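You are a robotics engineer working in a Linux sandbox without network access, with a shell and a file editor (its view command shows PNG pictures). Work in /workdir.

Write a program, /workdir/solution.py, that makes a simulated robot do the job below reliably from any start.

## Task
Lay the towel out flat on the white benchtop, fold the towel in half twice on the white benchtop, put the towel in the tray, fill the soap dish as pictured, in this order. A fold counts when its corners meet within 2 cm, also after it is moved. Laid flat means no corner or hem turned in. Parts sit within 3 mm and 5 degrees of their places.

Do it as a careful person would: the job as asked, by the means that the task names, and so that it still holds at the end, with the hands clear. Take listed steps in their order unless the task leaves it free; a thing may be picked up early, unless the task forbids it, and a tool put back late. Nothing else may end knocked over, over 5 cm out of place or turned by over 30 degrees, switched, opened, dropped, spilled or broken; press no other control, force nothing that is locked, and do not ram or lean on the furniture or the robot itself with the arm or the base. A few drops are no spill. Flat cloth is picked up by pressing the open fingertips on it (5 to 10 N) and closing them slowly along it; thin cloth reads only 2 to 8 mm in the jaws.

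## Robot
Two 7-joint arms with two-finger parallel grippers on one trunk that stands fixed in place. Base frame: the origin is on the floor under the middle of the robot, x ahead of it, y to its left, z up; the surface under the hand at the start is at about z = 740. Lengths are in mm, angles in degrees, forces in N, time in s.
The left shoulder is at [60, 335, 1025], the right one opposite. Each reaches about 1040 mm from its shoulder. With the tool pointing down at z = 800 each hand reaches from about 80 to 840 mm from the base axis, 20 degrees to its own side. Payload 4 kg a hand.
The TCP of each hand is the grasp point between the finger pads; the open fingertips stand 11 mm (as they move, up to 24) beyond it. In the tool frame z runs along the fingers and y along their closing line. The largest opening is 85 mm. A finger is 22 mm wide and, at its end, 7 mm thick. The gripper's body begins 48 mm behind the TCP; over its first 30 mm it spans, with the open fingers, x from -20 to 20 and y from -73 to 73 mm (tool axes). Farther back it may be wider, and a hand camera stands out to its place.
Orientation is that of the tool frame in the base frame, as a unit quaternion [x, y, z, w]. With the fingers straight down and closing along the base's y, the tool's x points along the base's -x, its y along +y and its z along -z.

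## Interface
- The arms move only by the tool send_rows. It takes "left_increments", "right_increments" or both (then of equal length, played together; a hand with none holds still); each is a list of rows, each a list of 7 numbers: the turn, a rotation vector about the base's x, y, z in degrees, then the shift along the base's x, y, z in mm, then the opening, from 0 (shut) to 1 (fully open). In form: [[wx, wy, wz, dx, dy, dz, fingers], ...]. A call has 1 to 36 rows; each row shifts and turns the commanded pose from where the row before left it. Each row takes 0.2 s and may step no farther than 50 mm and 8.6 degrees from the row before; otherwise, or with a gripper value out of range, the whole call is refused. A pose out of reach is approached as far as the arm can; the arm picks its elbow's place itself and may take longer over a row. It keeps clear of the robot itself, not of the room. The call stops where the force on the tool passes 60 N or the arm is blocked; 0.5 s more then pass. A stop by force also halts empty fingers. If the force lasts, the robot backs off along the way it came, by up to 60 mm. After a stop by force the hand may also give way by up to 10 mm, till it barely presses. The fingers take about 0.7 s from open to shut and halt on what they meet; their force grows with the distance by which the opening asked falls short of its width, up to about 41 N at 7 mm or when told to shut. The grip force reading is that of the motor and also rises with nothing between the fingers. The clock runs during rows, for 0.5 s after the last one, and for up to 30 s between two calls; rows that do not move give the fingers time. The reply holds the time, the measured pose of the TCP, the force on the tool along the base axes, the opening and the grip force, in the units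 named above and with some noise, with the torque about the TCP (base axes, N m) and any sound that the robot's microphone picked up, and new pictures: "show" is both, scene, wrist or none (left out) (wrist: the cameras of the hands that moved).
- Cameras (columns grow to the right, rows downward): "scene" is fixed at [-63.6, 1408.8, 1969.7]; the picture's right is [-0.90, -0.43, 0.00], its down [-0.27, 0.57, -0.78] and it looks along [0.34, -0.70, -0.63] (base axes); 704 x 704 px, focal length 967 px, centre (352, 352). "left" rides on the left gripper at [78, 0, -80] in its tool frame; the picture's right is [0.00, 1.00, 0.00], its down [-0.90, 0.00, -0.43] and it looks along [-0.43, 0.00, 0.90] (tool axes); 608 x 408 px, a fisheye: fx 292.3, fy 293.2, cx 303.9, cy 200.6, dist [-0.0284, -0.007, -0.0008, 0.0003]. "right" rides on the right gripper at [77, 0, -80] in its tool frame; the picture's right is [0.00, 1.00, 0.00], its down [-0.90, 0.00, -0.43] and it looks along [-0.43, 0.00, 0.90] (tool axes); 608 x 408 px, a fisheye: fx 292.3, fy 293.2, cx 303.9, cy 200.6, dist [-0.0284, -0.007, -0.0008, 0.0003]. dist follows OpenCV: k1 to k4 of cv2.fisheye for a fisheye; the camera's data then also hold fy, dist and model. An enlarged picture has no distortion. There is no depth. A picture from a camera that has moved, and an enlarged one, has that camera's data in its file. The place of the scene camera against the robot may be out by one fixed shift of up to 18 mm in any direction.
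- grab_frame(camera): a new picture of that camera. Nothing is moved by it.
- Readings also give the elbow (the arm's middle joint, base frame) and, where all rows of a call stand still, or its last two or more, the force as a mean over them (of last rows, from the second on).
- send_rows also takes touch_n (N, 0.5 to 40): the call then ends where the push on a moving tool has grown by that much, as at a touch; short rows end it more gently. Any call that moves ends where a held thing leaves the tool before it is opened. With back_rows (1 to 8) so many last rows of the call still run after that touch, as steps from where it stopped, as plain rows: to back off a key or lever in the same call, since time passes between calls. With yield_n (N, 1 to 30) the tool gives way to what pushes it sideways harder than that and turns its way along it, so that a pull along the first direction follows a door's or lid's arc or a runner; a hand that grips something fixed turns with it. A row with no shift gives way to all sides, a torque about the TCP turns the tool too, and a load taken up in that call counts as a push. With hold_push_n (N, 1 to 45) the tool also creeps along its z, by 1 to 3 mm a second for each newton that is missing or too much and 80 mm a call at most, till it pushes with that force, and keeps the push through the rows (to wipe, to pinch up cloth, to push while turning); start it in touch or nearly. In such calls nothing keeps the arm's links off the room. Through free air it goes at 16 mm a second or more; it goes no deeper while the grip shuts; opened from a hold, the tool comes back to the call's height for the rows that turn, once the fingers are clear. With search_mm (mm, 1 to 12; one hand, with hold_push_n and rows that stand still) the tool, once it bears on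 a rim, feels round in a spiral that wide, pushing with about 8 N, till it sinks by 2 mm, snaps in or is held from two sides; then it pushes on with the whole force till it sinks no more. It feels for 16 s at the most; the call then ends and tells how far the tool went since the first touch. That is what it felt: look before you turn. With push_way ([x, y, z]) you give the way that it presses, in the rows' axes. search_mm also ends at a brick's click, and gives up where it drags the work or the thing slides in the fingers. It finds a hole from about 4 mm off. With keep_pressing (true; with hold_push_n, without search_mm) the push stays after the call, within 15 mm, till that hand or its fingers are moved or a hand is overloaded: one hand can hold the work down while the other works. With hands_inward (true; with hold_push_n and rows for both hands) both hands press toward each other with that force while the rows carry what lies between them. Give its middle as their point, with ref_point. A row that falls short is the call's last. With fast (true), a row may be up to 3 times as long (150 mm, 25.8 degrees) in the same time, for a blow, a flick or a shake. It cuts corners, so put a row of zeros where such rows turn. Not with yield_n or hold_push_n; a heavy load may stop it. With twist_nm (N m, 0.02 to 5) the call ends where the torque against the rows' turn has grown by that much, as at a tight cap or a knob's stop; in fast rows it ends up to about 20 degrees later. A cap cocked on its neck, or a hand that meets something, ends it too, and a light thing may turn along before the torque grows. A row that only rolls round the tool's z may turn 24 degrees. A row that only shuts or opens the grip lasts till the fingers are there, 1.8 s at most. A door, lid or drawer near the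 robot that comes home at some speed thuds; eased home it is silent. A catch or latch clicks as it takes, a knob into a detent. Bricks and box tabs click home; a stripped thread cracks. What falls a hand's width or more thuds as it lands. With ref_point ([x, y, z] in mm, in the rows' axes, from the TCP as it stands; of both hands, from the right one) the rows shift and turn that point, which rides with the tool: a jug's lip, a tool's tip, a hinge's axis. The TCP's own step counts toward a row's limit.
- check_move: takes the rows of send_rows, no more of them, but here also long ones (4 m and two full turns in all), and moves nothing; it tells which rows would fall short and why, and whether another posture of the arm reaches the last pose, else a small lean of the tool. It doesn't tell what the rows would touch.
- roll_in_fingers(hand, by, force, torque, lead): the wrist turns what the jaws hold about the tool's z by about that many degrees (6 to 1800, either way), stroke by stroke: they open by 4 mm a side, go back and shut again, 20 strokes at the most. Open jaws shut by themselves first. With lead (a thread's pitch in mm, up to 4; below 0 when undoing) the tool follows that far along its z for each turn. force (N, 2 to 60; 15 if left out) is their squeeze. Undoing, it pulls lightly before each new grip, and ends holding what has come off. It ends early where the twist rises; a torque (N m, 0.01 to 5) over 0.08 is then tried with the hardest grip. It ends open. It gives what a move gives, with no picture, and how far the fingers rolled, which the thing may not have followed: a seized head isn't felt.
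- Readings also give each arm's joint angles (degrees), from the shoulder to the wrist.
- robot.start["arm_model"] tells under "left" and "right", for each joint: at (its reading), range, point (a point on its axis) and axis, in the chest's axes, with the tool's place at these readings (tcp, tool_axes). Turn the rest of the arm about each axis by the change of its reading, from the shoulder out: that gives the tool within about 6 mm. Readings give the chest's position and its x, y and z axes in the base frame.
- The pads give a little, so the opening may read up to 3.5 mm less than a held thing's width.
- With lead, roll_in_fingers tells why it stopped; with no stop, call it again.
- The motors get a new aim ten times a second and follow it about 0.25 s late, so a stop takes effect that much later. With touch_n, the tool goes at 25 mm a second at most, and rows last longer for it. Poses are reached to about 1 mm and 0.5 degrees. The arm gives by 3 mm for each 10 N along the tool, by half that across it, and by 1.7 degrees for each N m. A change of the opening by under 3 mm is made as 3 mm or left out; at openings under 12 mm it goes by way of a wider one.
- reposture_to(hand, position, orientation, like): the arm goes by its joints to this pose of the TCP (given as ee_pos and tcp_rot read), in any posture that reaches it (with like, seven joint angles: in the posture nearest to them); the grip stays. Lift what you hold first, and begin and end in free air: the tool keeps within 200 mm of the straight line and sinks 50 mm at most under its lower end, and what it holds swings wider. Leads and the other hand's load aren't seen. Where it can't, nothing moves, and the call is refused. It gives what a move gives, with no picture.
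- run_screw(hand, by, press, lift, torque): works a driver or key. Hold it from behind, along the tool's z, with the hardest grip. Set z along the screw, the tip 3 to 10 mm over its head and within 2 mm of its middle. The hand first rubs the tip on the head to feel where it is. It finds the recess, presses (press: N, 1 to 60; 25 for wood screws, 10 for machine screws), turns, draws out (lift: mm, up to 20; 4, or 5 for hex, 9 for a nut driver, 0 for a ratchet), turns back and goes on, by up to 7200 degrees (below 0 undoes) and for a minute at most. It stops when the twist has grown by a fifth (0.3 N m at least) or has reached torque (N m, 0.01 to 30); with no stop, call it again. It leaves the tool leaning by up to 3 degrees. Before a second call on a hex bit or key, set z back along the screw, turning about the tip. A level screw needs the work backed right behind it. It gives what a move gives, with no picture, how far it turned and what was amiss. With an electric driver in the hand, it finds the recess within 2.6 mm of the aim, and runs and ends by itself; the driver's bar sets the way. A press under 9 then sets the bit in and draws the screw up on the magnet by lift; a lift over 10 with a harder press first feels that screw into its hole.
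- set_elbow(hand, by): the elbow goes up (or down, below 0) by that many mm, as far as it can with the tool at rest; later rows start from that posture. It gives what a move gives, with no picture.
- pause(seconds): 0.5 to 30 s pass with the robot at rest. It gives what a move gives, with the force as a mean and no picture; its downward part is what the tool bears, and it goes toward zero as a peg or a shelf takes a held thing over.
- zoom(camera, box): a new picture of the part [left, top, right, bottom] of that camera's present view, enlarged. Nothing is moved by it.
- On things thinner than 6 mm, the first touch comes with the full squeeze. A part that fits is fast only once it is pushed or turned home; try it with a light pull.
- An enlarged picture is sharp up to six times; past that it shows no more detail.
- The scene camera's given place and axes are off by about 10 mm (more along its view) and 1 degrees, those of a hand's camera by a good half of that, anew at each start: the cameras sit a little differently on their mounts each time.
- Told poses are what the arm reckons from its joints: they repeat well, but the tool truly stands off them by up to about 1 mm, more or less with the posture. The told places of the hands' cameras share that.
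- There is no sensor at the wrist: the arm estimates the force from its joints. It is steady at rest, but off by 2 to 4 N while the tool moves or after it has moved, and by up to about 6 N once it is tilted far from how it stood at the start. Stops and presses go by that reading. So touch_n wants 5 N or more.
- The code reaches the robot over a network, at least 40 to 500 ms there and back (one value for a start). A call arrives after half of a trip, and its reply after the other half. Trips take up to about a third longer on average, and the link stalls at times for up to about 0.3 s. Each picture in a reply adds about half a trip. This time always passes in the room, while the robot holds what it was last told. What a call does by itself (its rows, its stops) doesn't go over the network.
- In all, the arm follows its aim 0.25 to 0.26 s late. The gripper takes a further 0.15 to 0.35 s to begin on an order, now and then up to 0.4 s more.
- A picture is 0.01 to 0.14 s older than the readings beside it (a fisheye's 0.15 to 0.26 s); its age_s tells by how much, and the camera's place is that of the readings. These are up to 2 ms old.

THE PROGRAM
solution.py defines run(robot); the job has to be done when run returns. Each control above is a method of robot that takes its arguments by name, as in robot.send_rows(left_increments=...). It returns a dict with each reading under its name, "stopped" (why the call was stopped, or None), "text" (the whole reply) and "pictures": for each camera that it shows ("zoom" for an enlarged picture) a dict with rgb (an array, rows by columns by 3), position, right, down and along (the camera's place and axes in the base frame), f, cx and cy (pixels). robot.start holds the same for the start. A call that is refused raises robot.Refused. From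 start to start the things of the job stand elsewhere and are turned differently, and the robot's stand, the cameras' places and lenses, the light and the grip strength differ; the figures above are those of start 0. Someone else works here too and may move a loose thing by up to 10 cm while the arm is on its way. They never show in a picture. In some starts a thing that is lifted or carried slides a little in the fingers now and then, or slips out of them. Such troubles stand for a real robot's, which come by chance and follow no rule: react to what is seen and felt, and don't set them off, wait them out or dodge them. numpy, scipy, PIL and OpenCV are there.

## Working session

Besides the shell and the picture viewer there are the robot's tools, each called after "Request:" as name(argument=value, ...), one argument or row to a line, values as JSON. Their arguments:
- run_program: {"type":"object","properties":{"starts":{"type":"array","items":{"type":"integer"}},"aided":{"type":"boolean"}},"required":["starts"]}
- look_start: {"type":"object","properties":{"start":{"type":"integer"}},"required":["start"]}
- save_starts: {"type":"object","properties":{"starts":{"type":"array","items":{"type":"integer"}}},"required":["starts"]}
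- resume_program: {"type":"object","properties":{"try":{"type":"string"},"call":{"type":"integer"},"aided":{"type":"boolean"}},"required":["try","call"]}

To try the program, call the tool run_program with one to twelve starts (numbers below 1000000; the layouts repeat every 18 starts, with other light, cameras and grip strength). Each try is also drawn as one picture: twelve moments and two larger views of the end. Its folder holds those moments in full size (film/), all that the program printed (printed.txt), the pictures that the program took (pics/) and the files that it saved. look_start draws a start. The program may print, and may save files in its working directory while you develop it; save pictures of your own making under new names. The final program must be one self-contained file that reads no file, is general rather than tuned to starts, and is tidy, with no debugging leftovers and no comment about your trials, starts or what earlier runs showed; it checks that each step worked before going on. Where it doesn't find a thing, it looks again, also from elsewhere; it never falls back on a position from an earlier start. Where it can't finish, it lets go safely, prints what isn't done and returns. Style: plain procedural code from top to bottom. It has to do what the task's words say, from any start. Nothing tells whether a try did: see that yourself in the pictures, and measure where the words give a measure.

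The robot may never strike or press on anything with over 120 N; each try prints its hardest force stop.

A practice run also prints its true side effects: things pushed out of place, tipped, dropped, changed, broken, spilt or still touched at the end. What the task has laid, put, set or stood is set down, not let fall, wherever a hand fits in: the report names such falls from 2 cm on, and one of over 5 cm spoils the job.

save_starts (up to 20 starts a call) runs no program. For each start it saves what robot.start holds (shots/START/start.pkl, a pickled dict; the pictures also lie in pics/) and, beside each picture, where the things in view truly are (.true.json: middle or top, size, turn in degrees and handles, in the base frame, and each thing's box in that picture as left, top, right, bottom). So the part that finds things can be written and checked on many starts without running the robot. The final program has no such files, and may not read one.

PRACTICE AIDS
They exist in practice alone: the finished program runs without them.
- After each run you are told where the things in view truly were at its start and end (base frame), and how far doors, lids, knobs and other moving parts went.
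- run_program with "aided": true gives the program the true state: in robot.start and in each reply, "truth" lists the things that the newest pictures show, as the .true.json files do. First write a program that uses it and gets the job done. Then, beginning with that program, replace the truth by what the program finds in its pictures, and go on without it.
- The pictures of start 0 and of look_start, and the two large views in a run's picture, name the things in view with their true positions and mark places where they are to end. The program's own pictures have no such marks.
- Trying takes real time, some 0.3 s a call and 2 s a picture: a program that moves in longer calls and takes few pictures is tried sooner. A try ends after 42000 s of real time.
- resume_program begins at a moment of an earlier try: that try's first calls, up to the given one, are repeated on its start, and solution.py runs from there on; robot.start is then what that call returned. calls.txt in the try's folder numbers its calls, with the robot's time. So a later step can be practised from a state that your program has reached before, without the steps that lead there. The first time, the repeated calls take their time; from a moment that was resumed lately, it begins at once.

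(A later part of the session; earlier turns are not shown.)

Request:
run_program(
  starts=[48,49,50,51,52,53,54,55,56,57,58,59],
  aided=true,
)

```text
start 48: the program crashed; ended at 766 s after 419 calls; force stops 0; side effects: none; picture: runs/057_start48/film.png
truly, at the start (base frame, mm): towel middle [452.0, -37.0, 761.0], its own corners [[543.0, 3.0, 743.0], [472.0, -132.0, 743.0], [492.0, -114.0, 763.0], [430.0, 74.0, 743.0]], 27% lying open; white benchtop top [700.0, -40.0, 740.0], turned -90.0 degrees; wash tray top [616.0, 239.0, 746.0], turned -107.0 degrees; soap dish middle [565.0, -353.0, 765.0], turned -92.0 degrees; drain grid middle [417.0, -297.0, 746.0], turned 141.0 degrees; loofah pad middle [659.0, -331.0, 745.0], turned 152.0 degrees; round soap middle [528.0, -477.0, 748.0], turned -157.0 degrees; dish lid middle [723.0, -461.0, 754.0], turned 82.0 degrees; tray middle [616.0, 239.0, 754.0], turned -107.0 degrees; turmeric carton middle [450.0, -715.0, 749.0], turned -82.0 degrees; peel carton middle [550.0, -710.0, 749.0], turned -100.0 degrees; rosewater carton middle [640.0, -715.0, 749.0], turned -86.0 degrees
truly, at the end (base frame, mm): towel middle [614.0, 249.0, 759.0], its own corners [[729.0, 278.0, 760.0], [728.0, 280.0, 755.0], [723.0, 281.0, 749.0], [724.0, 282.0, 774.0]], 26% lying open; white benchtop top [700.0, -40.0, 740.0], turned -90.0 degrees; wash tray top [616.0, 239.0, 746.0], turned -107.0 degrees; soap dish middle [627.0, -521.0, 765.0], turned -93.0 degrees; drain grid middle [460.0, -520.0, 746.0], turned 141.0 degrees; loofah pad middle [378.0, -473.0, 745.0], turned 146.0 degrees; round soap middle [529.0, -473.0, 748.0], turned -158.0 degrees; dish lid middle [723.0, -461.0,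 754.0], turned 82.0 degrees; peel carton middle [550.0, -710.0, 749.0], turned -100.0 degrees; turmeric carton middle [450.0, -715.0, 749.0], turned -82.0 degrees; rosewater carton middle [640.0, -715.0, 749.0], turned -86.0 degrees; gift box left side middle [540.0, -844.0, 741.0], turned to -0.0 degrees (shut 90.0, open 0.0); gift box left front ear middle [440.0, -844.0, 741.0], turned to -0.0 degrees (shut 90.0, open 0.0); gift box left back ear middle [638.0, -845.0, 741.0], turned to 0.0 degrees (shut 90.0, open 0.0); gift box left lid wing middle [735.0, -855.0, 741.0], turned to 0.0 degrees (shut 90.0, open 0.0)
truly, parts that move: gift box left front ear turns from 90 (shut) to 0 (open) degrees: -0 at the start, -0 to -0 on the way, -0 at the end; gift box left side turns from 90 (shut) to 0 (open) degrees: -0 at the start, -0 to -0 on the way, -0 at the end; gift box left back ear turns from 90 (shut) to 0 (open) degrees: 0 at the start, 0 to 0 on the way, 0 at the end; gift box front wall turns from 90 (shut) to 0 (open) degrees: -0 at the start, -0 to -0 on the way, -0 at the end; gift box left lid wing turns from 90 (shut) to 0 (open) degrees: 0 at the start, 0 to 0 on the way, 0 at the end; gift box back wall turns from 90 (shut) to 0 (open) degrees: -0 at the start, -0 to -0 on the way, -0 at the end
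Traceback (most recent call last):
  File "solution.py", line 1698, in run
    try: real_run(Spy(robot))
         ~~~~~~~~^^^^^^^^^^^^
  File "solution.py", line 1540, in run
    put_dish_back()
    ~~~~~~~~~~~~~^^
  File "solution.py", line 1694, in put_dish_back
    raise RuntimeError('end of the experiment')
RuntimeError: end of the experiment

start 49: the program crashed; ended at 771 s after 493 calls; force stops 0; side effects: none; picture: runs/057_start49/film.png
truly, at the start (base frame, mm): towel middle [513.0, -47.0, 761.0], its own corners [[615.0, -44.0, 743.0], [506.0, -147.0, 743.0], [466.0, -180.0, 783.0], [536.0, 63.0, 744.0]], 30% lying open; white benchtop top [700.0, -40.0, 740.0], turned -90.0 degrees; wash tray top [541.0, 256.0, 746.0], turned -120.0 degrees; soap dish middle [438.0, -444.0, 765.0], turned -171.0 degrees; drain grid middle [431.0, -280.0, 746.0], turned 147.0 degrees; loofah pad middle [658.0, -409.0, 745.0], turned -170.0 degrees; round soap middle [576.0, -505.0, 748.0], turned -55.0 degrees; dish lid middle [569.0, -374.0, 754.0], turned -171.0 degrees
truly, at the end (base frame, mm): towel middle [546.0, 258.0, 758.0], its own corners [[664.0, 278.0, 766.0], [655.0, 278.0, 749.0], [666.0, 265.0, 752.0], [663.0, 279.0, 759.0]], 27% lying open; white benchtop top [700.0, -40.0, 740.0], turned -90.0 degrees; wash tray top [541.0, 256.0, 746.0], turned -120.0 degrees; soap dish middle [441.0, -523.0, 765.0], turned -171.0 degrees; drain grid middle [633.0, -473.0, 746.0], turned 148.0 degrees; loofah pad middle [368.0, -475.0, 745.0], turned -169.0 degrees; round soap middle [575.0, -501.0, 748.0], turned -55.0 degrees; dish lid middle [513.0, -474.0, 754.0], turned -171.0 degrees; peel carton middle [550.0, -710.0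, 749.0], turned -100.0 degrees; turmeric carton middle [450.0, -715.0, 749.0], turned -82.0 degrees; rosewater carton middle [640.0, -715.0, 749.0], turned -86.0 degrees; gift box left side middle [540.0, -844.0, 741.0], turned to -0.0 degrees (shut 90.0, open 0.0); gift box left front ear middle [440.0, -845.0, 741.0], turned to -0.0 degrees (shut 90.0, open 0.0); gift box left back ear middle [638.0, -845.0, 741.0], turned to 0.0 degrees (shut 90.0, open 0.0); gift box left lid wing middle [734.0, -855.0, 741.0], turned to 0.0 degrees (shut 90.0, open 0.0)
truly, parts that move: gift box left front ear turns from 90 (shut) to 0 (open) degrees: -0 at the start, -0 to -0 on the way, -0 at the end; gift box left side turns from 90 (shut) to 0 (open) degrees: -0 at the start, -0 to -0 on the way, -0 at the end; gift box left back ear turns from 90 (shut) to 0 (open) degrees: 0 at the start, 0 to 0 on the way, 0 at the end; gift box front wall turns from 90 (shut) to 0 (open) degrees: -0 at the start, -0 to -0 on the way, -0 at the end; gift box wall top turns from 90 (shut) to 0 (open) degrees: -0 at the start, -0 to -0 on the way, -0 at the end; gift box left lid wing turns from 90 (shut) to 0 (open) degrees: 0 at the start, 0 to 0 on the way, 0 at the end
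Traceback (most recent call last):
  File "solution.py", line 1698, in run
    try: real_run(Spy(robot))
         ~~~~~~~~^^^^^^^^^^^^
  File "solution.py", line 1540, in run
    put_dish_back()
    ~~~~~~~~~~~~~^^
  File "solution.py", line 1694, in put_dish_back
    raise RuntimeError('end of the experiment')
RuntimeError: end of the experiment

start 50: the program crashed; ended at 763 s after 415 calls; force stops 0; side effects: none; picture: runs/057_start50/film.png
truly, at the start (base frame, mm): towel middle [500.0, -15.0, 762.0], its own corners [[598.0, 1.0, 743.0], [500.0, -114.0, 743.0], [484.0, -141.0, 785.0], [499.0, 111.0, 743.0]], 30% lying open; white benchtop top [650.0, -90.0, 740.0], turned -90.0 degrees; wash tray top [566.0, 275.0, 746.0], turned -86.0 degrees; soap dish middle [521.0, -298.0, 765.0], turned 177.0 degrees; drain grid middle [405.0, -337.0, 746.0], turned -99.0 degrees; loofah pad middle [637.0, -530.0, 745.0], turned 81.0 degrees; round soap middle [374.0, -544.0, 748.0], turned 109.0 degrees; dish lid middle [542.0, -459.0, 754.0], turned 166.0 degrees; tray middle [566.0, 275.0, 754.0], turned -86.0 degrees; soap leaflet middle [776.0, -176.0, 873.0], turned -104.0 degrees
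truly, at the end (base frame, mm): towel middle [570.0, 277.0, 758.0], its own corners [[656.0, 353.0, 776.0], [653.0, 355.0, 749.0], [662.0, 355.0, 754.0], [658.0, 358.0, 760.0]], 25% lying open; white benchtop top [650.0, -90.0, 740.0], turned -90.0 degrees; wash tray top [566.0, 275.0, 746.0], turned -86.0 degrees; soap dish middle [436.0, -473.0, 765.0], turned 177.0 degrees; drain grid middle [324.0, -465.0, 746.0], turned -99.0 degrees; loofah pad middle [638.0, -532.0, 745.0], turned 79.0 degrees; round soap middle [380.0, -538.0, 748.0], turned 102.0 degrees; dish lid middle [542.0, -459.0, 754.0], turned 166.0 degrees; rosewater carton middle [590.0, -765.0, 749.0], turned -86.0 degrees; peel carton middle [500.0, -760.0, 749.0], turned -100.0 degrees; turmeric carton middle [400.0, -765.0, 749.0], turned -82.0 degrees; soap leaflet middle [776.0, -176.0, 873.0], turned -104.0 degrees; cooler shelf middle [545.0, 705.0, 756.0], turned -90.0 degrees; shelf rest middle [545.0, 705.0, 746.0], turned -90.0 degrees; funnel middle [500.0, 785.0, 755.0], turned -90.0 degrees
truly, parts that move: gift box left front ear turns from 90 (shut) to 0 (open) degrees: -0 at the start, -0 to -0 on the way, -0 at the end; gift box left side turns from 90 (shut) to 0 (open) degrees: -0 at the start, -0 to -0 on the way, -0 at the end; gift box inner wall turns from 90 (shut) to 0 (open) degrees: 0 at the start, 0 to 0 on the way, 0 at the end; gift box left back ear turns from 90 (shut) to 0 (open) degrees: 0 at the start, 0 to 0 on the way, 0 at the end
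Traceback (most recent call last):
  File "solution.py", line 1698, in run
    try: real_run(Spy(robot))
         ~~~~~~~~^^^^^^^^^^^^
  File "solution.py", line 1540, in run
    put_dish_back()
    ~~~~~~~~~~~~~^^
  File "solution.py", line 1694, in put_dish_back
    raise RuntimeError('end of the experiment')
RuntimeError: end of the experiment

start 51: the program crashed; ended at 775 s after 526 calls; force stops 0; side effects: none; picture: runs/057_start51/film.png
truly, at the start (base frame, mm): towel middle [554.0, 134.0, 761.0], its own corners [[653.0, 125.0, 743.0], [525.0, 45.0, 743.0], [516.0, 17.0, 783.0], [592.0, 251.0, 744.0]], 29% lying open; white benchtop top [700.0, 110.0, 740.0], turned -90.0 degrees; wash tray top [516.0, 447.0, 746.0], turned -73.0 degrees; soap dish middle [429.0, -36.0, 765.0], turned -179.0 degrees; drain grid middle [559.0, -90.0, 746.0], turned -152.0 degrees; loofah pad middle [473.0, -346.0, 745.0], turned 175.0 degrees; round soap middle [388.0, -227.0, 748.0], turned 175.0 degrees; dish lid middle [573.0, -288.0, 754.0], turned 75.0 degrees; tray middle [516.0, 447.0, 754.0], turned -73.0 degrees; soap leaflet middle [887.0, -129.0, 873.0], turned -74.0 degrees
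truly, at the end (base frame, mm): towel middle [515.0, 453.0, 759.0], its own corners [[585.0, 546.0, 767.0], [585.0, 544.0, 749.0], [591.0, 541.0, 754.0], [593.0, 542.0, 760.0]], 26% lying open; white benchtop top [700.0, 110.0, 740.0], turned -90.0 degrees; wash tray top [516.0, 447.0, 746.0], turned -73.0 degrees; soap dish middle [379.0, -372.0, 765.0], turned -179.0 degrees; drain grid middle [563.0, -264.0, 746.0], turned -152.0 degrees; loofah pad middle [474.0, -348.0, 745.0], turned 168.0 degrees; round soap middle [636.0, -308.0, 748.0], turned 169.0 degrees; dish lid middle [579.0, -371.0, 754.0], turned 75.0 degrees; turmeric carton middle [450.0, -565.0, 749.0], turned -82.0 degrees; peel carton middle [550.0, -560.0, 749.0], turned -100.0 degrees; rosewater carton middle [640.0, -565.0, 749.0], turned -86.0 degrees; gift box left front ear middle [440.0, -694.0, 741.0], turned to -0.0 degrees (shut 90.0, open 0.0); gift box left side middle [540.0, -694.0, 741.0], turned to -0.0 degrees (shut 90.0, open 0.0); tray middle [516.0, 447.0, 754.0], turned -73.0 degrees
truly, parts that move: gift box left front ear turns from 90 (shut) to 0 (open) degrees: -0 at the start, -0 to -0 on the way, -0 at the end; gift box left side turns from 90 (shut) to 0 (open) degrees: -0 at the start, -0 to -0 on the way, -0 at the end; gift box left back ear turns from 90 (shut) to 0 (open) degrees: 0 at the start, 0 to 0 on the way, 0 at the end; gift box front wall turns from 90 (shut) to 0 (open) degrees: -0 at the start, -0 to -0 on the way, -0 at the end; gift box left lid wing turns from 90 (shut) to 0 (open) degrees: 0 at the start, 0 to 0 on the way, 0 at the end; gift box inner wall turns from 90 (shut) to 0 (open) degrees: 0 at the start, 0 to 0 on the way, 0 at the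 end; gift box wall top turns from 90 (shut) to 0 (open) degrees: -0 at the start, -0 to -0 on the way, -0 at the end
Traceback (most recent call last):
  File "solution.py", line 1698, in run
    try: real_run(Spy(robot))
         ~~~~~~~~^^^^^^^^^^^^
  File "solution.py", line 1540, in run
    put_dish_back()
    ~~~~~~~~~~~~~^^
  File "solution.py", line 1694, in put_dish_back
    raise RuntimeError('end of the experiment')
RuntimeError: end of the experiment

start 52: the program crashed; ended at 766 s after 376 calls; force stops 0; side effects: none; picture: runs/057_start52/film.png
truly, at the start (base frame, mm): towel middle [355.0, 68.0, 762.0], its own corners [[437.0, 123.0, 743.0], [402.0, -24.0, 743.0], [411.0, -4.0, 760.0], [305.0, 181.0, 743.0]], 28% lying open; white benchtop top [600.0, 60.0, 740.0], turned -90.0 degrees; wash tray top [441.0, 365.0, 746.0], turned -66.0 degrees; soap dish middle [412.0, -161.0, 765.0], turned 91.0 degrees; drain grid middle [294.0, -119.0, 746.0], turned -5.0 degrees; loofah pad middle [546.0, -254.0, 745.0], turned -119.0 degrees; round soap middle [285.0, -390.0, 748.0], turned 116.0 degrees; dish lid middle [418.0, -336.0, 754.0], turned 129.0 degrees; tray middle [441.0, 365.0, 754.0], turned -66.0 degrees; peel carton middle [450.0, -610.0, 749.0], turned -100.0 degrees; rosewater carton middle [540.0, -615.0, 749.0], turned -86.0 degrees; soap leaflet middle [762.0, -140.0, 873.0], turned -75.0 degrees; turmeric carton middle [350.0, -615.0, 749.0], turned -82.0 degrees
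truly, at the end (base frame, mm): towel middle [441.0, 370.0, 758.0], its own corners [[500.0, 475.0, 765.0], [491.0, 472.0, 749.0], [504.0, 468.0, 754.0], [501.0, 473.0, 759.0]], 26% lying open; white benchtop top [600.0, 60.0, 740.0], turned -90.0 degrees; wash tray top [441.0, 365.0, 746.0], turned -66.0 degrees; soap dish middle [472.0, -423.0, 765.0], turned 91.0 degrees; drain grid middle [335.0, -422.0, 746.0], turned -5.0 degrees; loofah pad middle [537.0, -359.0, 745.0], turned -132.0 degrees; round soap middle [283.0, -391.0, 748.0], turned 116.0 degrees; dish lid middle [384.0, -376.0, 754.0], turned 129.0 degrees; turmeric carton middle [350.0, -615.0, 749.0], turned -82.0 degrees; peel carton middle [450.0, -610.0, 749.0], turned -100.0 degrees; rosewater carton middle [540.0, -615.0, 749.0], turned -86.0 degrees; gift box left front ear middle [340.0, -745.0, 741.0], turned to -0.0 degrees (shut 90.0, open 0.0); gift box left side middle [440.0, -744.0, 741.0], turned to -0.0 degrees (shut 90.0, open 0.0); tray middle [441.0, 365.0, 754.0], turned -66.0 degrees; gift box left back ear middle [538.0, -745.0, 741.0], turned to 0.0 degrees (shut 90.0, open 0.0)
truly, parts that move: gift box left front ear turns from 90 (shut) to 0 (open) degrees: -0 at the start, -0 to -0 on the way, -0 at the end; gift box left side turns from 90 (shut) to 0 (open) degrees: -0 at the start, -0 to -0 on the way, -0 at the end; gift box inner wall turns from 90 (shut) to 0 (open) degrees: 0 at the start, 0 to 0 on the way, 0 at the end; gift box wall top turns from 90 (shut) to 0 (open) degrees: -0 at the start, -0 to -0 on the way, -0 at the end; gift box left back ear turns from 90 (shut) to 0 (open) degrees: 0 at the start, 0 to 0 on the way, 0 at the end; gift box front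 wall turns from 90 (shut) to 0 (open) degrees: -0 at the start, -0 to -0 on the way, -0 at the end; gift box left lid wing turns from 90 (shut) to 0 (open) degrees: 0 at the start, 0 to 0 on the way, 0 at the end
Traceback (most recent call last):
  File "solution.py", line 1698, in run
    try: real_run(Spy(robot))
         ~~~~~~~~^^^^^^^^^^^^
  File "solution.py", line 1540, in run
    put_dish_back()
    ~~~~~~~~~~~~~^^
  File "solution.py", line 1694, in put_dish_back
    raise RuntimeError('end of the experiment')
RuntimeError: end of the experiment

start 53: the program crashed; ended at 764 s after 477 calls; force stops 0; side effects: none; picture: runs/057_start53/film.png
truly, at the start (base frame, mm): towel middle [511.0, -21.0, 762.0], its own corners [[604.0, -2.0, 743.0], [508.0, -119.0, 743.0], [527.0, -109.0, 768.0], [504.0, 101.0, 743.0]], 27% lying open; white benchtop top [700.0, -40.0, 740.0], turned -90.0 degrees; wash tray top [556.0, 227.0, 746.0], turned -98.0 degrees; soap dish middle [552.0, -419.0, 765.0], turned 120.0 degrees; drain grid middle [394.0, -473.0, 746.0], turned 96.0 degrees; loofah pad middle [511.0, -222.0, 745.0], turned 170.0 degrees; round soap middle [435.0, -361.0, 748.0], turned 43.0 degrees; dish lid middle [703.0, -454.0, 754.0], turned 166.0 degrees; tray middle [556.0, 227.0, 754.0], turned -98.0 degrees; turmeric carton middle [450.0, -715.0, 749.0], turned -82.0 degrees; peel carton middle [550.0, -710.0, 749.0], turned -100.0 degrees
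truly, at the end (base frame, mm): towel middle [559.0, 234.0, 759.0], its own corners [[662.0, 287.0, 767.0], [664.0, 281.0, 750.0], [669.0, 276.0, 757.0], [662.0, 286.0, 759.0]], 26% lying open; white benchtop top [700.0, -40.0, 740.0], turned -90.0 degrees; wash tray top [556.0, 227.0, 746.0], turned -98.0 degrees; soap dish middle [554.0, -522.0, 765.0], turned 120.0 degrees; drain grid middle [394.0, -473.0, 746.0], turned 96.0 degrees; loofah pad middle [618.0, -466.0, 745.0], turned 176.0 degrees; round soap middle [482.0, -467.0, 748.0], turned 34.0 degrees; dish lid middle [703.0, -454.0, 754.0], turned 166.0 degrees; rosewater carton middle [640.0, -715.0, 749.0], turned -86.0 degrees; peel carton middle [550.0, -710.0, 749.0], turned -100.0 degrees; turmeric carton middle [450.0, -715.0, 749.0], turned -82.0 degrees; gift box left back ear middle [638.0, -845.0, 741.0], turned to 0.0 degrees (shut 90.0, open 0.0); gift box left side middle [540.0, -844.0, 741.0], turned to -0.0 degrees (shut 90.0, open 0.0); gift box left lid wing middle [735.0, -855.0, 741.0], turned to 0.0 degrees (shut 90.0, open 0.0); gift box left front ear middle [440.0, -844.0, 741.0], turned to -0.0 degrees (shut 90.0, open 0.0)
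truly, parts that move: gift box left front ear turns from 90 (shut) to 0 (open) degrees: -0 at the start, -0 to -0 on the way, -0 at the end; gift box left side turns from 90 (shut) to 0 (open) degrees: -0 at the start, -0 to -0 on the way, -0 at the end; gift box left back ear turns from 90 (shut) to 0 (open) degrees: 0 at the start, 0 to 0 on the way, 0 at the end; gift box left lid wing turns from 90 (shut) to 0 (open) degrees: 0 at the start, 0 to 0 on the way, 0 at the end
Traceback (most recent call last):
  File "solution.py", line 1698, in run
    try: real_run(Spy(robot))
         ~~~~~~~~^^^^^^^^^^^^
  File "solution.py", line 1540, in run
    put_dish_back()
    ~~~~~~~~~~~~~^^
  File "solution.py", line 1694, in put_dish_back
    raise RuntimeError('end of the experiment')
RuntimeError: end of the experiment

start 54: the program crashed; ended at 770 s after 437 calls; force stops 0; side effects: none; picture: runs/057_start54/film.png
truly, at the start (base frame, mm): towel middle [573.0, 41.0, 762.0], its own corners [[672.0, 36.0, 743.0], [551.0, -56.0, 743.0], [566.0, -57.0, 761.0], [598.0, 165.0, 743.0]], 28% lying open; white benchtop top [750.0, 60.0, 740.0], turned -90.0 degrees; wash tray top [683.0, 357.0, 746.0], turned -68.0 degrees; soap dish middle [700.0, -226.0, 765.0], turned -168.0 degrees; drain grid middle [556.0, -166.0, 746.0], turned -150.0 degrees; loofah pad middle [593.0, -311.0, 745.0], turned -32.0 degrees; round soap middle [602.0, -409.0, 748.0], turned -165.0 degrees; dish lid middle [429.0, -406.0, 754.0], turned 177.0 degrees; tray middle [683.0, 357.0, 754.0], turned -68.0 degrees
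truly, at the end (base frame, mm): towel middle [685.0, 364.0, 758.0], its own corners [[734.0, 461.0, 776.0], [754.0, 463.0, 749.0], [758.0, 459.0, 756.0], [751.0, 461.0, 760.0]], 26% lying open; white benchtop top [750.0, 60.0, 740.0], turned -90.0 degrees; wash tray top [683.0, 357.0, 746.0], turned -68.0 degrees; soap dish middle [684.0, -421.0, 765.0], turned -168.0 degrees; drain grid middle [644.0, -358.0, 746.0], turned -150.0 degrees; loofah pad middle [523.0, -364.0, 745.0], turned -34.0 degrees; round soap middle [602.0, -407.0, 748.0], turned -161.0 degrees; dish lid middle [429.0, -406.0, 754.0], turned 177.0 degrees; turmeric carton middle [500.0, -615.0, 749.0], turned -82.0 degrees; peel carton middle [600.0, -610.0, 749.0], turned -100.0 degrees; rosewater carton middle [690.0, -615.0, 749.0], turned -86.0 degrees; gift box left front ear middle [490.0, -745.0, 741.0], turned to -0.0 degrees (shut 90.0, open 0.0); gift box left side middle [590.0, -744.0, 741.0], turned to -0.0 degrees (shut 90.0, open 0.0); gift box left back ear middle [688.0, -745.0, 741.0], turned to 0.0 degrees (shut 90.0, open 0.0); gift box left lid wing middle [784.0, -755.0, 741.0], turned to 0.0 degrees (shut 90.0, open 0.0); gift box front wall middle [492.0, -850.0, 741.0], turned to -0.0 degrees (shut 90.0, open 0.0)
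truly, parts that move: gift box left front ear turns from 90 (shut) to 0 (open) degrees: -0 at the start, -0 to -0 on the way, -0 at the end; gift box left side turns from 90 (shut) to 0 (open) degrees: -0 at the start, -0 to -0 on the way, -0 at the end; gift box left back ear turns from 90 (shut) to 0 (open) degrees: 0 at the start, 0 to 0 on the way, 0 at the end; gift box front wall turns from 90 (shut) to 0 (open) degrees: -0 at the start, -0 to -0 on the way, -0 at the end; gift box wall top turns from 90 (shut) to 0 (open) degrees: -0 at the start, -0 to -0 on the way, -0 at the end; gift box left lid wing turns from 90 (shut) to 0 (open) degrees: 0 at the start, 0 to 0 on the way, 0 at the end; gift box back wall turns from 90 (shut) to 0 (open) degrees: -0 at the start, -0 to -0 on the way, -0 at the end
Traceback (most recent call last):
  File "solution.py", line 1698, in run
    try: real_run(Spy(robot))
         ~~~~~~~~^^^^^^^^^^^^
  File "solution.py", line 1540, in run
    put_dish_back()
    ~~~~~~~~~~~~~^^
  File "solution.py", line 1694, in put_dish_back
    raise RuntimeError('end of the experiment')
RuntimeError: end of the experiment

start 55: the program crashed; ended at 777 s after 448 calls; force stops 0; side effects: none; picture: runs/057_start55/film.png
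truly, at the start (base frame, mm): towel middle [638.0, -118.0, 762.0], its own corners [[730.0, -81.0, 743.0], [652.0, -208.0, 743.0], [657.0, -240.0, 783.0], [617.0, 3.0, 743.0]], 29% lying open; white benchtop top [800.0, -90.0, 740.0], turned -90.0 degrees; wash tray top [644.0, 235.0, 746.0], turned -102.0 degrees; soap dish middle [564.0, -445.0, 765.0], turned 85.0 degrees; drain grid middle [585.0, -558.0, 746.0], turned 167.0 degrees; loofah pad middle [475.0, -479.0, 745.0], turned 103.0 degrees; round soap middle [538.0, -302.0, 748.0], turned -24.0 degrees; dish lid middle [702.0, -426.0, 754.0], turned -110.0 degrees; tray middle [644.0, 235.0, 754.0], turned -102.0 degrees
truly, at the end (base frame, mm): towel middle [635.0, 229.0, 760.0], its own corners [[736.0, 301.0, 764.0], [730.0, 283.0, 749.0], [727.0, 288.0, 751.0], [737.0, 291.0, 753.0]], 27% lying open; white benchtop top [800.0, -90.0, 740.0], turned -90.0 degrees; wash tray top [644.0, 235.0, 746.0], turned -102.0 degrees; soap dish middle [700.0, -540.0, 765.0], turned 85.0 degrees; drain grid middle [585.0, -558.0, 746.0], turned 167.0 degrees; loofah pad middle [476.0, -478.0, 745.0], turned 109.0 degrees; round soap middle [501.0, -555.0, 748.0], turned -24.0 degrees; dish lid middle [628.0, -467.0, 754.0], turned -110.0 degrees; turmeric carton middle [550.0, -765.0, 749.0], turned -82.0 degrees; peel carton middle [650.0, -760.0, 749.0], turned -100.0 degrees; rosewater carton middle [740.0, -765.0, 749.0], turned -86.0 degrees; gift box left front ear middle [540.0, -894.0, 741.0], turned to -0.0 degrees (shut 90.0, open 0.0); gift box left side middle [640.0, -894.0, 741.0], turned to -0.0 degrees (shut 90.0, open 0.0)
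truly, parts that move: gift box left back ear turns from 90 (shut) to 0 (open) degrees: 0 at the start, 0 to 0 on the way, 0 at the end; gift box left side turns from 90 (shut) to 0 (open) degrees: -0 at the start, -0 to -0 on the way, -0 at the end; gift box left front ear turns from 90 (shut) to 0 (open) degrees: -0 at the start, -0 to -0 on the way, -0 at the end; gift box left lid wing turns from 90 (shut) to 0 (open) degrees: 0 at the start, 0 to 0 on the way, 0 at the end; gift box inner wall turns from 90 (shut) to 0 (open) degrees: 0 at the start, 0 to 0 on the way, 0 at the end; gift box wall top turns from 90 (shut) to 0 (open) degrees: -0 at the start, -0 to -0 on the way, -0 at the end
Traceback (most recent call last):
  File "solution.py", line 1698, in run
    try: real_run(Spy(robot))
         ~~~~~~~~^^^^^^^^^^^^
  File "solution.py", line 1540, in run
    put_dish_back()
    ~~~~~~~~~~~~~^^
  File "solution.py", line 1694, in put_dish_back
    raise RuntimeError('end of the experiment')
RuntimeError: end of the experiment

start 56: the program crashed; ended at 767 s after 522 calls; force stops 0; side effects: none; picture: runs/057_start56/film.png
truly, at the start (base frame, mm): towel middle [572.0, -6.0, 761.0], its own corners [[667.0, 21.0, 743.0], [579.0, -104.0, 743.0], [599.0, -100.0, 763.0], [563.0, 114.0, 743.0]], 28% lying open; white benchtop top [700.0, -40.0, 740.0], turned -90.0 degrees; wash tray top [537.0, 276.0, 746.0], turned -67.0 degrees; soap dish middle [557.0, -476.0, 765.0], turned -8.0 degrees; drain grid middle [571.0, -345.0, 746.0], turned -15.0 degrees; loofah pad middle [706.0, -421.0, 745.0], turned 107.0 degrees; round soap middle [469.0, -370.0, 748.0], turned -76.0 degrees; dish lid middle [672.0, -212.0, 754.0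], turned -82.0 degrees; tray middle [537.0, 276.0, 754.0], turned -67.0 degrees; peel carton middle [550.0, -710.0, 749.0], turned -100.0 degrees; turmeric carton middle [450.0, -715.0, 749.0], turned -82.0 degrees
truly, at the end (base frame, mm): towel middle [537.0, 280.0, 758.0], its own corners [[586.0, 381.0, 773.0], [588.0, 385.0, 749.0], [595.0, 383.0, 754.0], [597.0, 386.0, 759.0]], 26% lying open; white benchtop top [700.0, -40.0, 740.0], turned -90.0 degrees; wash tray top [537.0, 276.0, 746.0], turned -67.0 degrees; soap dish middle [557.0, -476.0, 765.0], turned -8.0 degrees; drain grid middle [420.0, -442.0, 746.0], turned -15.0 degrees; loofah pad middle [468.0, -524.0, 745.0], turned 101.0 degrees; round soap middle [369.0, -518.0, 748.0], turned -79.0 degrees; dish lid middle [634.0, -522.0, 754.0], turned -82.0 degrees; turmeric carton middle [450.0, -715.0, 749.0], turned -82.0 degrees; peel carton middle [550.0, -710.0, 749.0], turned -100.0 degrees; gift box left front ear middle [440.0, -845.0, 741.0], turned to -0.0 degrees (shut 90.0, open 0.0); rosewater carton middle [640.0, -715.0, 749.0], turned -86.0 degrees; gift box left side middle [540.0, -844.0, 741.0], turned to -0.0 degrees (shut 90.0, open 0.0)
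truly, parts that move: gift box left front ear turns from 90 (shut) to 0 (open) degrees: -0 at the start, -0 to -0 on the way, -0 at the end; gift box left back ear turns from 90 (shut) to 0 (open) degrees: 0 at the start, 0 to 0 on the way, 0 at the end; gift box left lid wing turns from 90 (shut) to 0 (open) degrees: 0 at the start, 0 to 0 on the way, 0 at the end; gift box left side turns from 90 (shut) to 0 (open) degrees: -0 at the start, -0 to -0 on the way, -0 at the end; gift box front wall turns from 90 (shut) to 0 (open) degrees: -0 at the start, -0 to -0 on the way, -0 at the end; gift box inner wall turns from 90 (shut) to 0 (open) degrees: 0 at the start, 0 to 0 on the way, 0 at the end; gift box wall top turns from 90 (shut) to 0 (open) degrees: -0 at the start, -0 to -0 on the way, -0 at the end
Traceback (most recent call last):
  File "solution.py", line 1698, in run
    try: real_run(Spy(robot))
         ~~~~~~~~^^^^^^^^^^^^
  File "solution.py", line 1540, in run
    put_dish_back()
    ~~~~~~~~~~~~~^^
  File "solution.py", line 1694, in put_dish_back
    raise RuntimeError('end of the experiment')
RuntimeError: end of the experiment

start 57: the program crashed; ended at 761 s after 433 calls; force stops 0; side effects: none; picture: runs/057_start57/film.png
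truly, at the start (base frame, mm): towel middle [570.0, 2.0, 762.0], its own corners [[670.0, 7.0, 743.0], [555.0, -94.0, 743.0], [570.0, -96.0, 765.0], [581.0, 116.0, 776.0]], 27% lying open; white benchtop top [750.0, -40.0, 740.0], turned -90.0 degrees; wash tray top [676.0, 229.0, 746.0], turned -82.0 degrees; soap dish middle [560.0, -292.0, 765.0], turned -167.0 degrees; drain grid middle [466.0, -234.0, 746.0], turned 11.0 degrees; loofah pad middle [623.0, -460.0, 745.0], turned -80.0 degrees; round soap middle [726.0, -305.0, 748.0], turned 103.0 degrees; dish lid middle [454.0, -419.0, 754.0], turned -148.0 degrees; tray middle [676.0, 229.0, 754.0], turned -82.0 degrees; turmeric carton middle [500.0, -715.0, 749.0], turned -82.0 degrees
truly, at the end (base frame, mm): towel middle [678.0, 230.0, 759.0], its own corners [[770.0, 315.0, 766.0], [757.0, 312.0, 749.0], [756.0, 307.0, 754.0], [764.0, 310.0, 760.0]], 26% lying open; white benchtop top [750.0, -40.0, 740.0], turned -90.0 degrees; wash tray top [676.0, 229.0, 746.0], turned -82.0 degrees; soap dish middle [535.0, -522.0, 765.0], turned -164.0 degrees; drain grid middle [474.0, -467.0, 746.0], turned 11.0 degrees; loofah pad middle [622.0, -460.0, 745.0], turned -79.0 degrees; round soap middle [684.0, -530.0, 748.0], turned 102.0 degrees; dish lid middle [427.0, -522.0, 754.0], turned -147.0 degrees
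truly, parts that move: gift box left front ear turns from 90 (shut) to 0 (open) degrees: -0 at the start, -0 to -0 on the way, -0 at the end; gift box left side turns from 90 (shut) to 0 (open) degrees: -0 at the start, -0 to -0 on the way, -0 at the end; gift box left back ear turns from 90 (shut) to 0 (open) degrees: 0 at the start, 0 to 0 on the way, 0 at the end; gift box left lid wing turns from 90 (shut) to 0 (open) degrees: 0 at the start, 0 to 0 on the way, 0 at the end; gift box front wall turns from 90 (shut) to 0 (open) degrees: -0 at the start, -0 to -0 on the way, -0 at the end; gift box inner wall turns from 90 (shut) to 0 (open) degrees: 0 at the start, 0 to 0 on the way, 0 at the end; gift box wall top turns from 90 (shut) to 0 (open) degrees: -0 at the start, -0 to -0 on the way, -0 at the end; gift box back wall turns from 90 (shut) to 0 (open) degrees: -0 at the start, -0 to -0 on the way, -0 at the end
Traceback (most recent call last):
  File "solution.py", line 1698, in run
    try: real_run(Spy(robot))
         ~~~~~~~~^^^^^^^^^^^^
  File "solution.py", line 1540, in run
    put_dish_back()
    ~~~~~~~~~~~~~^^
  File "solution.py", line 1694, in put_dish_back
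    raise RuntimeError('end of the experiment')
RuntimeError: end of the experiment

start 58: the program crashed; ended at 773 s after 462 calls; force stops 0; side effects: none; picture: runs/057_start58/film.png
truly, at the start (base frame, mm): towel middle [469.0, 37.0, 762.0], its own corners [[564.0, 60.0, 743.0], [471.0, -60.0, 743.0], [497.0, -56.0, 761.0], [462.0, 155.0, 743.0]], 27% lying open; white benchtop top [650.0, 10.0, 740.0], turned -90.0 degrees; wash tray top [570.0, 315.0, 746.0], turned -97.0 degrees; soap dish middle [462.0, -431.0, 765.0], turned -179.0 degrees; drain grid middle [423.0, -299.0, 746.0], turned -110.0 degrees; loofah pad middle [412.0, -194.0, 745.0], turned -118.0 degrees; round soap middle [337.0, -400.0, 748.0], turned -180.0 degrees; dish lid middle [516.0, -206.0, 754.0], turned -80.0 degrees; peel carton middle [500.0, -660.0, 749.0], turned -100.0 degrees; tray middle [570.0, 315.0, 754.0], turned -97.0 degrees; turmeric carton middle [400.0, -665.0, 749.0], turned -82.0 degrees; rosewater carton middle [590.0, -665.0, 749.0], turned -86.0 degrees; soap leaflet middle [764.0, -229.0, 873.0], turned -107.0 degrees
truly, at the end (base frame, mm): towel middle [573.0, 321.0, 758.0], its own corners [[675.0, 379.0, 766.0], [669.0, 381.0, 749.0], [679.0, 371.0, 754.0], [677.0, 383.0, 760.0]], 26% lying open; white benchtop top [650.0, 10.0, 740.0], turned -90.0 degrees; wash tray top [570.0, 315.0, 746.0], turned -97.0 degrees; soap dish middle [462.0, -431.0, 765.0], turned -179.0 degrees; drain grid middle [584.0, -414.0, 746.0], turned -108.0 degrees; loofah pad middle [405.0, -372.0, 745.0], turned -117.0 degrees; round soap middle [340.0, -397.0, 748.0], turned 176.0 degrees; dish lid middle [374.0, -470.0, 754.0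], turned -79.0 degrees; turmeric carton middle [400.0, -665.0, 749.0], turned -82.0 degrees; peel carton middle [500.0, -660.0, 749.0], turned -100.0 degrees; rosewater carton middle [590.0, -665.0, 749.0], turned -86.0 degrees; soap leaflet middle [765.0, -228.0, 873.0], turned -106.0 degrees
truly, parts that move: gift box left front ear turns from 90 (shut) to 0 (open) degrees: -0 at the start, -0 to -0 on the way, -0 at the end; gift box left side turns from 90 (shut) to 0 (open) degrees: -0 at the start, -0 to -0 on the way, -0 at the end; gift box left back ear turns from 90 (shut) to 0 (open) degrees: 0 at the start, 0 to 0 on the way, 0 at the end; gift box left lid wing turns from 90 (shut) to 0 (open) degrees: 0 at the start, 0 to 0 on the way, 0 at the end; gift box wall top turns from 90 (shut) to 0 (open) degrees: -0 at the start, -0 to -0 on the way, -0 at the end; gift box front wall turns from 90 (shut) to 0 (open) degrees: -0 at the start, -0 to -0 on the way, -0 at the end
Traceback (most recent call last):
  File "solution.py", line 1698, in run
    try: real_run(Spy(robot))
         ~~~~~~~~^^^^^^^^^^^^
  File "solution.py", line 1540, in run
    put_dish_back()
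    ~~~~~~~~~~~~~^^
  File "solution.py", line 1694, in put_dish_back
    raise RuntimeError('end of the experiment')
RuntimeError: end of the experiment

start 59: the program crashed; ended at 768 s after 482 calls; force stops 0; side effects: none; picture: runs/057_start59/film.png
truly, at the start (base frame, mm): towel middle [444.0, 3.0, 761.0], its own corners [[529.0, 51.0, 743.0], [480.0, -93.0, 743.0], [486.0, -85.0, 765.0], [405.0, 118.0, 743.0]], 28% lying open; white benchtop top [600.0, -40.0, 740.0], turned -90.0 degrees; wash tray top [413.0, 274.0, 746.0], turned -105.0 degrees; soap dish middle [549.0, -282.0, 765.0], turned 89.0 degrees; drain grid middle [359.0, -417.0, 746.0], turned 43.0 degrees; loofah pad middle [379.0, -517.0, 745.0], turned 179.0 degrees; round soap middle [430.0, -201.0, 748.0], turned -87.0 degrees; dish lid middle [588.0, -427.0, 754.0], turned 133.0 degrees; peel carton middle [450.0, -710.0, 749.0], turned -100.0 degrees; rosewater carton middle [540.0, -715.0, 749.0], turned -86.0 degrees; turmeric carton middle [350.0, -715.0, 749.0], turned -82.0 degrees; soap leaflet middle [785.0, -239.0, 873.0], turned -83.0 degrees; tray middle [413.0, 274.0, 754.0], turned -105.0 degrees
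truly, at the end (base frame, mm): towel middle [413.0, 279.0, 758.0], its own corners [[518.0, 325.0, 771.0], [520.0, 319.0, 749.0], [522.0, 322.0, 754.0], [530.0, 315.0, 759.0]], 27% lying open; white benchtop top [600.0, -40.0, 740.0], turned -90.0 degrees; wash tray top [413.0, 274.0, 746.0], turned -105.0 degrees; soap dish middle [473.0, -489.0, 765.0], turned 89.0 degrees; drain grid middle [282.0, -522.0, 746.0], turned 40.0 degrees; loofah pad middle [377.0, -515.0, 745.0], turned 169.0 degrees; round soap middle [337.0, -443.0, 748.0], turned -78.0 degrees; dish lid middle [588.0, -427.0, 754.0], turned 133.0 degrees; turmeric carton middle [350.0, -715.0, 749.0], turned -82.0 degrees; peel carton middle [450.0, -710.0, 749.0], turned -100.0 degrees; rosewater carton middle [540.0, -715.0, 749.0], turned -86.0 degrees; gift box left front ear middle [340.0, -844.0, 741.0], turned to -0.0 degrees (shut 90.0, open 0.0); gift box left side middle [440.0, -844.0, 741.0], turned to -0.0 degrees (shut 90.0, open 0.0); gift box left back ear middle [538.0, -845.0, 741.0], turned to 0.0 degrees (shut 90.0, open 0.0); cooler shelf middle [495.0, 755.0, 756.0], turned -90.0 degrees; shelf rest middle [495.0, 755.0, 746.0], turned -90.0 degrees
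truly, parts that move: gift box left side turns from 90 (shut) to 0 (open) degrees: -0 at the start, -0 to -0 on the way, -0 at the end; gift box left back ear turns from 90 (shut) to 0 (open) degrees: 0 at the start, 0 to 0 on the way, 0 at the end; gift box left lid wing turns from 90 (shut) to 0 (open) degrees: 0 at the start, 0 to 0 on the way, 0 at the end; gift box left front ear turns from 90 (shut) to 0 (open) degrees: -0 at the start, -0 to -0 on the way, -0 at the end
Traceback (most recent call last):
  File "solution.py", line 1698, in run
    try: real_run(Spy(robot))
         ~~~~~~~~^^^^^^^^^^^^
  File "solution.py", line 1540, in run
    put_dish_back()
    ~~~~~~~~~~~~~^^
  File "solution.py", line 1694, in put_dish_back
    raise RuntimeError('end of the experiment')
RuntimeError: end of the experiment
```

```bash
cd /workdir; ls; ls runs | tail -30; cat dev/y4.py
```

```text
dev
pics
runs
shots
solution.py
src
start0
view
055_start33
055_start38
055_start41
055_start42
055_start44
055_start46
056_start48
056_start49
056_start50
056_start51
056_start52
056_start53
056_start54
056_start55
056_start56
056_start57
056_start58
056_start59
057_start48
057_start49
057_start50
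057_start51
057_start52
057_start53
057_start54
057_start55
057_start56
057_start57
057_start58
057_start59
for n in ['fold_lengthwise', 'fold_across', 'put_in_tray', 'slide_towel', 'fetch_towel', 'draw_back']: spy(n, 2)
_un, _cm, _em, _cs, _pit, _away = untangle, corners_meet, ends_meet, layer_ends, put_in_tray, put_towel_away
def untangle(*a):
    if S['reply']['clock'] > 430: raise GiveUp('time')
    _un(*a)
def layer_ends(*a):
    r = _cs(*a); log('SPREAD', (np.ptp(r @ a[3]), np.ptp(r @ a[2])), max(length(p - q) for p in r for q in r)); return r
def corners_meet(*a): log('MEET', _cm(*a)); return True
def put_in_tray(towel, thinnest): log('WHOLE', _pit(towel, 0)); return True
def pat(place, yaw, force, rows):
    travel({'left': (vec(*place, 55), yaw, lean_at('left', place), 2, True)}, clear=75)
    shift(['left'], vec(0, 0, -50), step=5, touch_n=6); z = tip_of('left')[2]
    if rows: shift(['left'], vec(0, 0, 0), rows=rows, hold_push_n=force, push_way=DOWN)
    log('PAT at', tip_of('left'), z, S['reply']['left_ft_force'])
    shift(['left'], vec(0, 0, 45), step=10)
def lies_folded_in_tray(within):
    k = int(ID[0][1:])
    for i, (inset, force, rows) in enumerate([[(9, 6, 0), (9, 12, 6), (25, 12, 6)], [(22, 6, 0), (9, 6, 0), (4, 12, 6)]][k % 2] + [(0, 0, 0)]):
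        towel = see_towel(S['tray'][0] + 60 * S['loose'], 'left')
        corner, u, v = corner_toward(towel, S['loose']); top = layer_ends(towel, corner, u, v)[-1]
        log('lies_folded EXP', i, TRUTH['towel']['own_corners'], 'top', top, 'stack', is_stack(towel), 'next', inset, force)
        if inset: pat(top - inset * (u + v), yaw_to_close('left', top, u), force, rows)
    return True
def put_towel_away():
    try: _away()
    except GiveUp as e: log('GAVE UP', repr(e))
    if any(holds_cloth(h) for h in HANDS): put_towel_down()
    travel({'left': parked('left')})
def opening(name, variant):
    w0 = width_of('right'); free = {'soap': 48.0, 'loofah': 54.0}[name]; W = []
    def to(width, **k): grip(['right'], width, **k); W.append(width_of('right'))
    if variant == 'A': to(w0 + 14, rows=2, rest=2)
    if variant == 'B':
        for width in np.arange(free + 1 - 3.1 * (3 if name == 'loofah' else 0), free + 5, 3.1): to(width, rest=1)
    if variant == 'C':
        for width in np.arange(free - 0.7 - 3.1 * (2 if name == 'loofah' else 0), free + 6, 3.1): to(width, rest=1)
    if variant == 'D': to(free + 6, rows=18, rest=1)
    if variant != 'A': to(w0 + 14, rest=1)
    return W
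def put_dish_back():
    find_parts(); k = int(ID[0][1:]); n = 0
    while S['reply']['clock'] < 760:
        name = ('soap', 'loofah')[(n // 4 + k) % 2]; variant = 'ABCD'[(n + k // 2) % 4]; n += 1
        try:
            home = S['parts'][name]; yaw = pick_part(name, home)
            if S.get('last', [0])[0] == name:
                _, var, at, y0, W, foot = S['last']; d = S['parts'][name] - at
                log('DROP', name, var, '%.2f %.2f' % (d @ along(y0), d @ along(y0 + 90)), W, foot)
            carry_part(home, 40); find_in_hand()
            carry_part(home, 15 if name == 'soap' else 29); shift(['right'], vec(0, 0, 0), rows=2)
            at, foot = foot_of_part()[:2], S['foot'].copy(); W = opening(name, variant); S['held'] = None
            shift(['right'], vec(0, 0, 70), step=30); S['parts'][name] = at
            if n % 4 == 0:
                p = measure(hover_camera(at, yaw, 110, 70), name, at); S['last'] = [0]
                if p is not None: d = p - at; log('DROP', name, variant, '%.2f %.2f' % (d @ along(yaw), d @ along(yaw + 90)), W, foot)
            else: S['last'] = (name, variant, at, yaw, W, foot)
        except Mishap as e:
            log('MISHAP', repr(e)); S['last'] = [0]; empty_hand(); find_parts()
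    raise RuntimeError('end of the experiment')
real_run = run
def run(robot):
    ID[0] = 's%d' % layout(robot)
    try: real_run(Spy(robot))
    except Exception: log(traceback.format_exc()); raise
    raise RuntimeError('end of the experiment')
```

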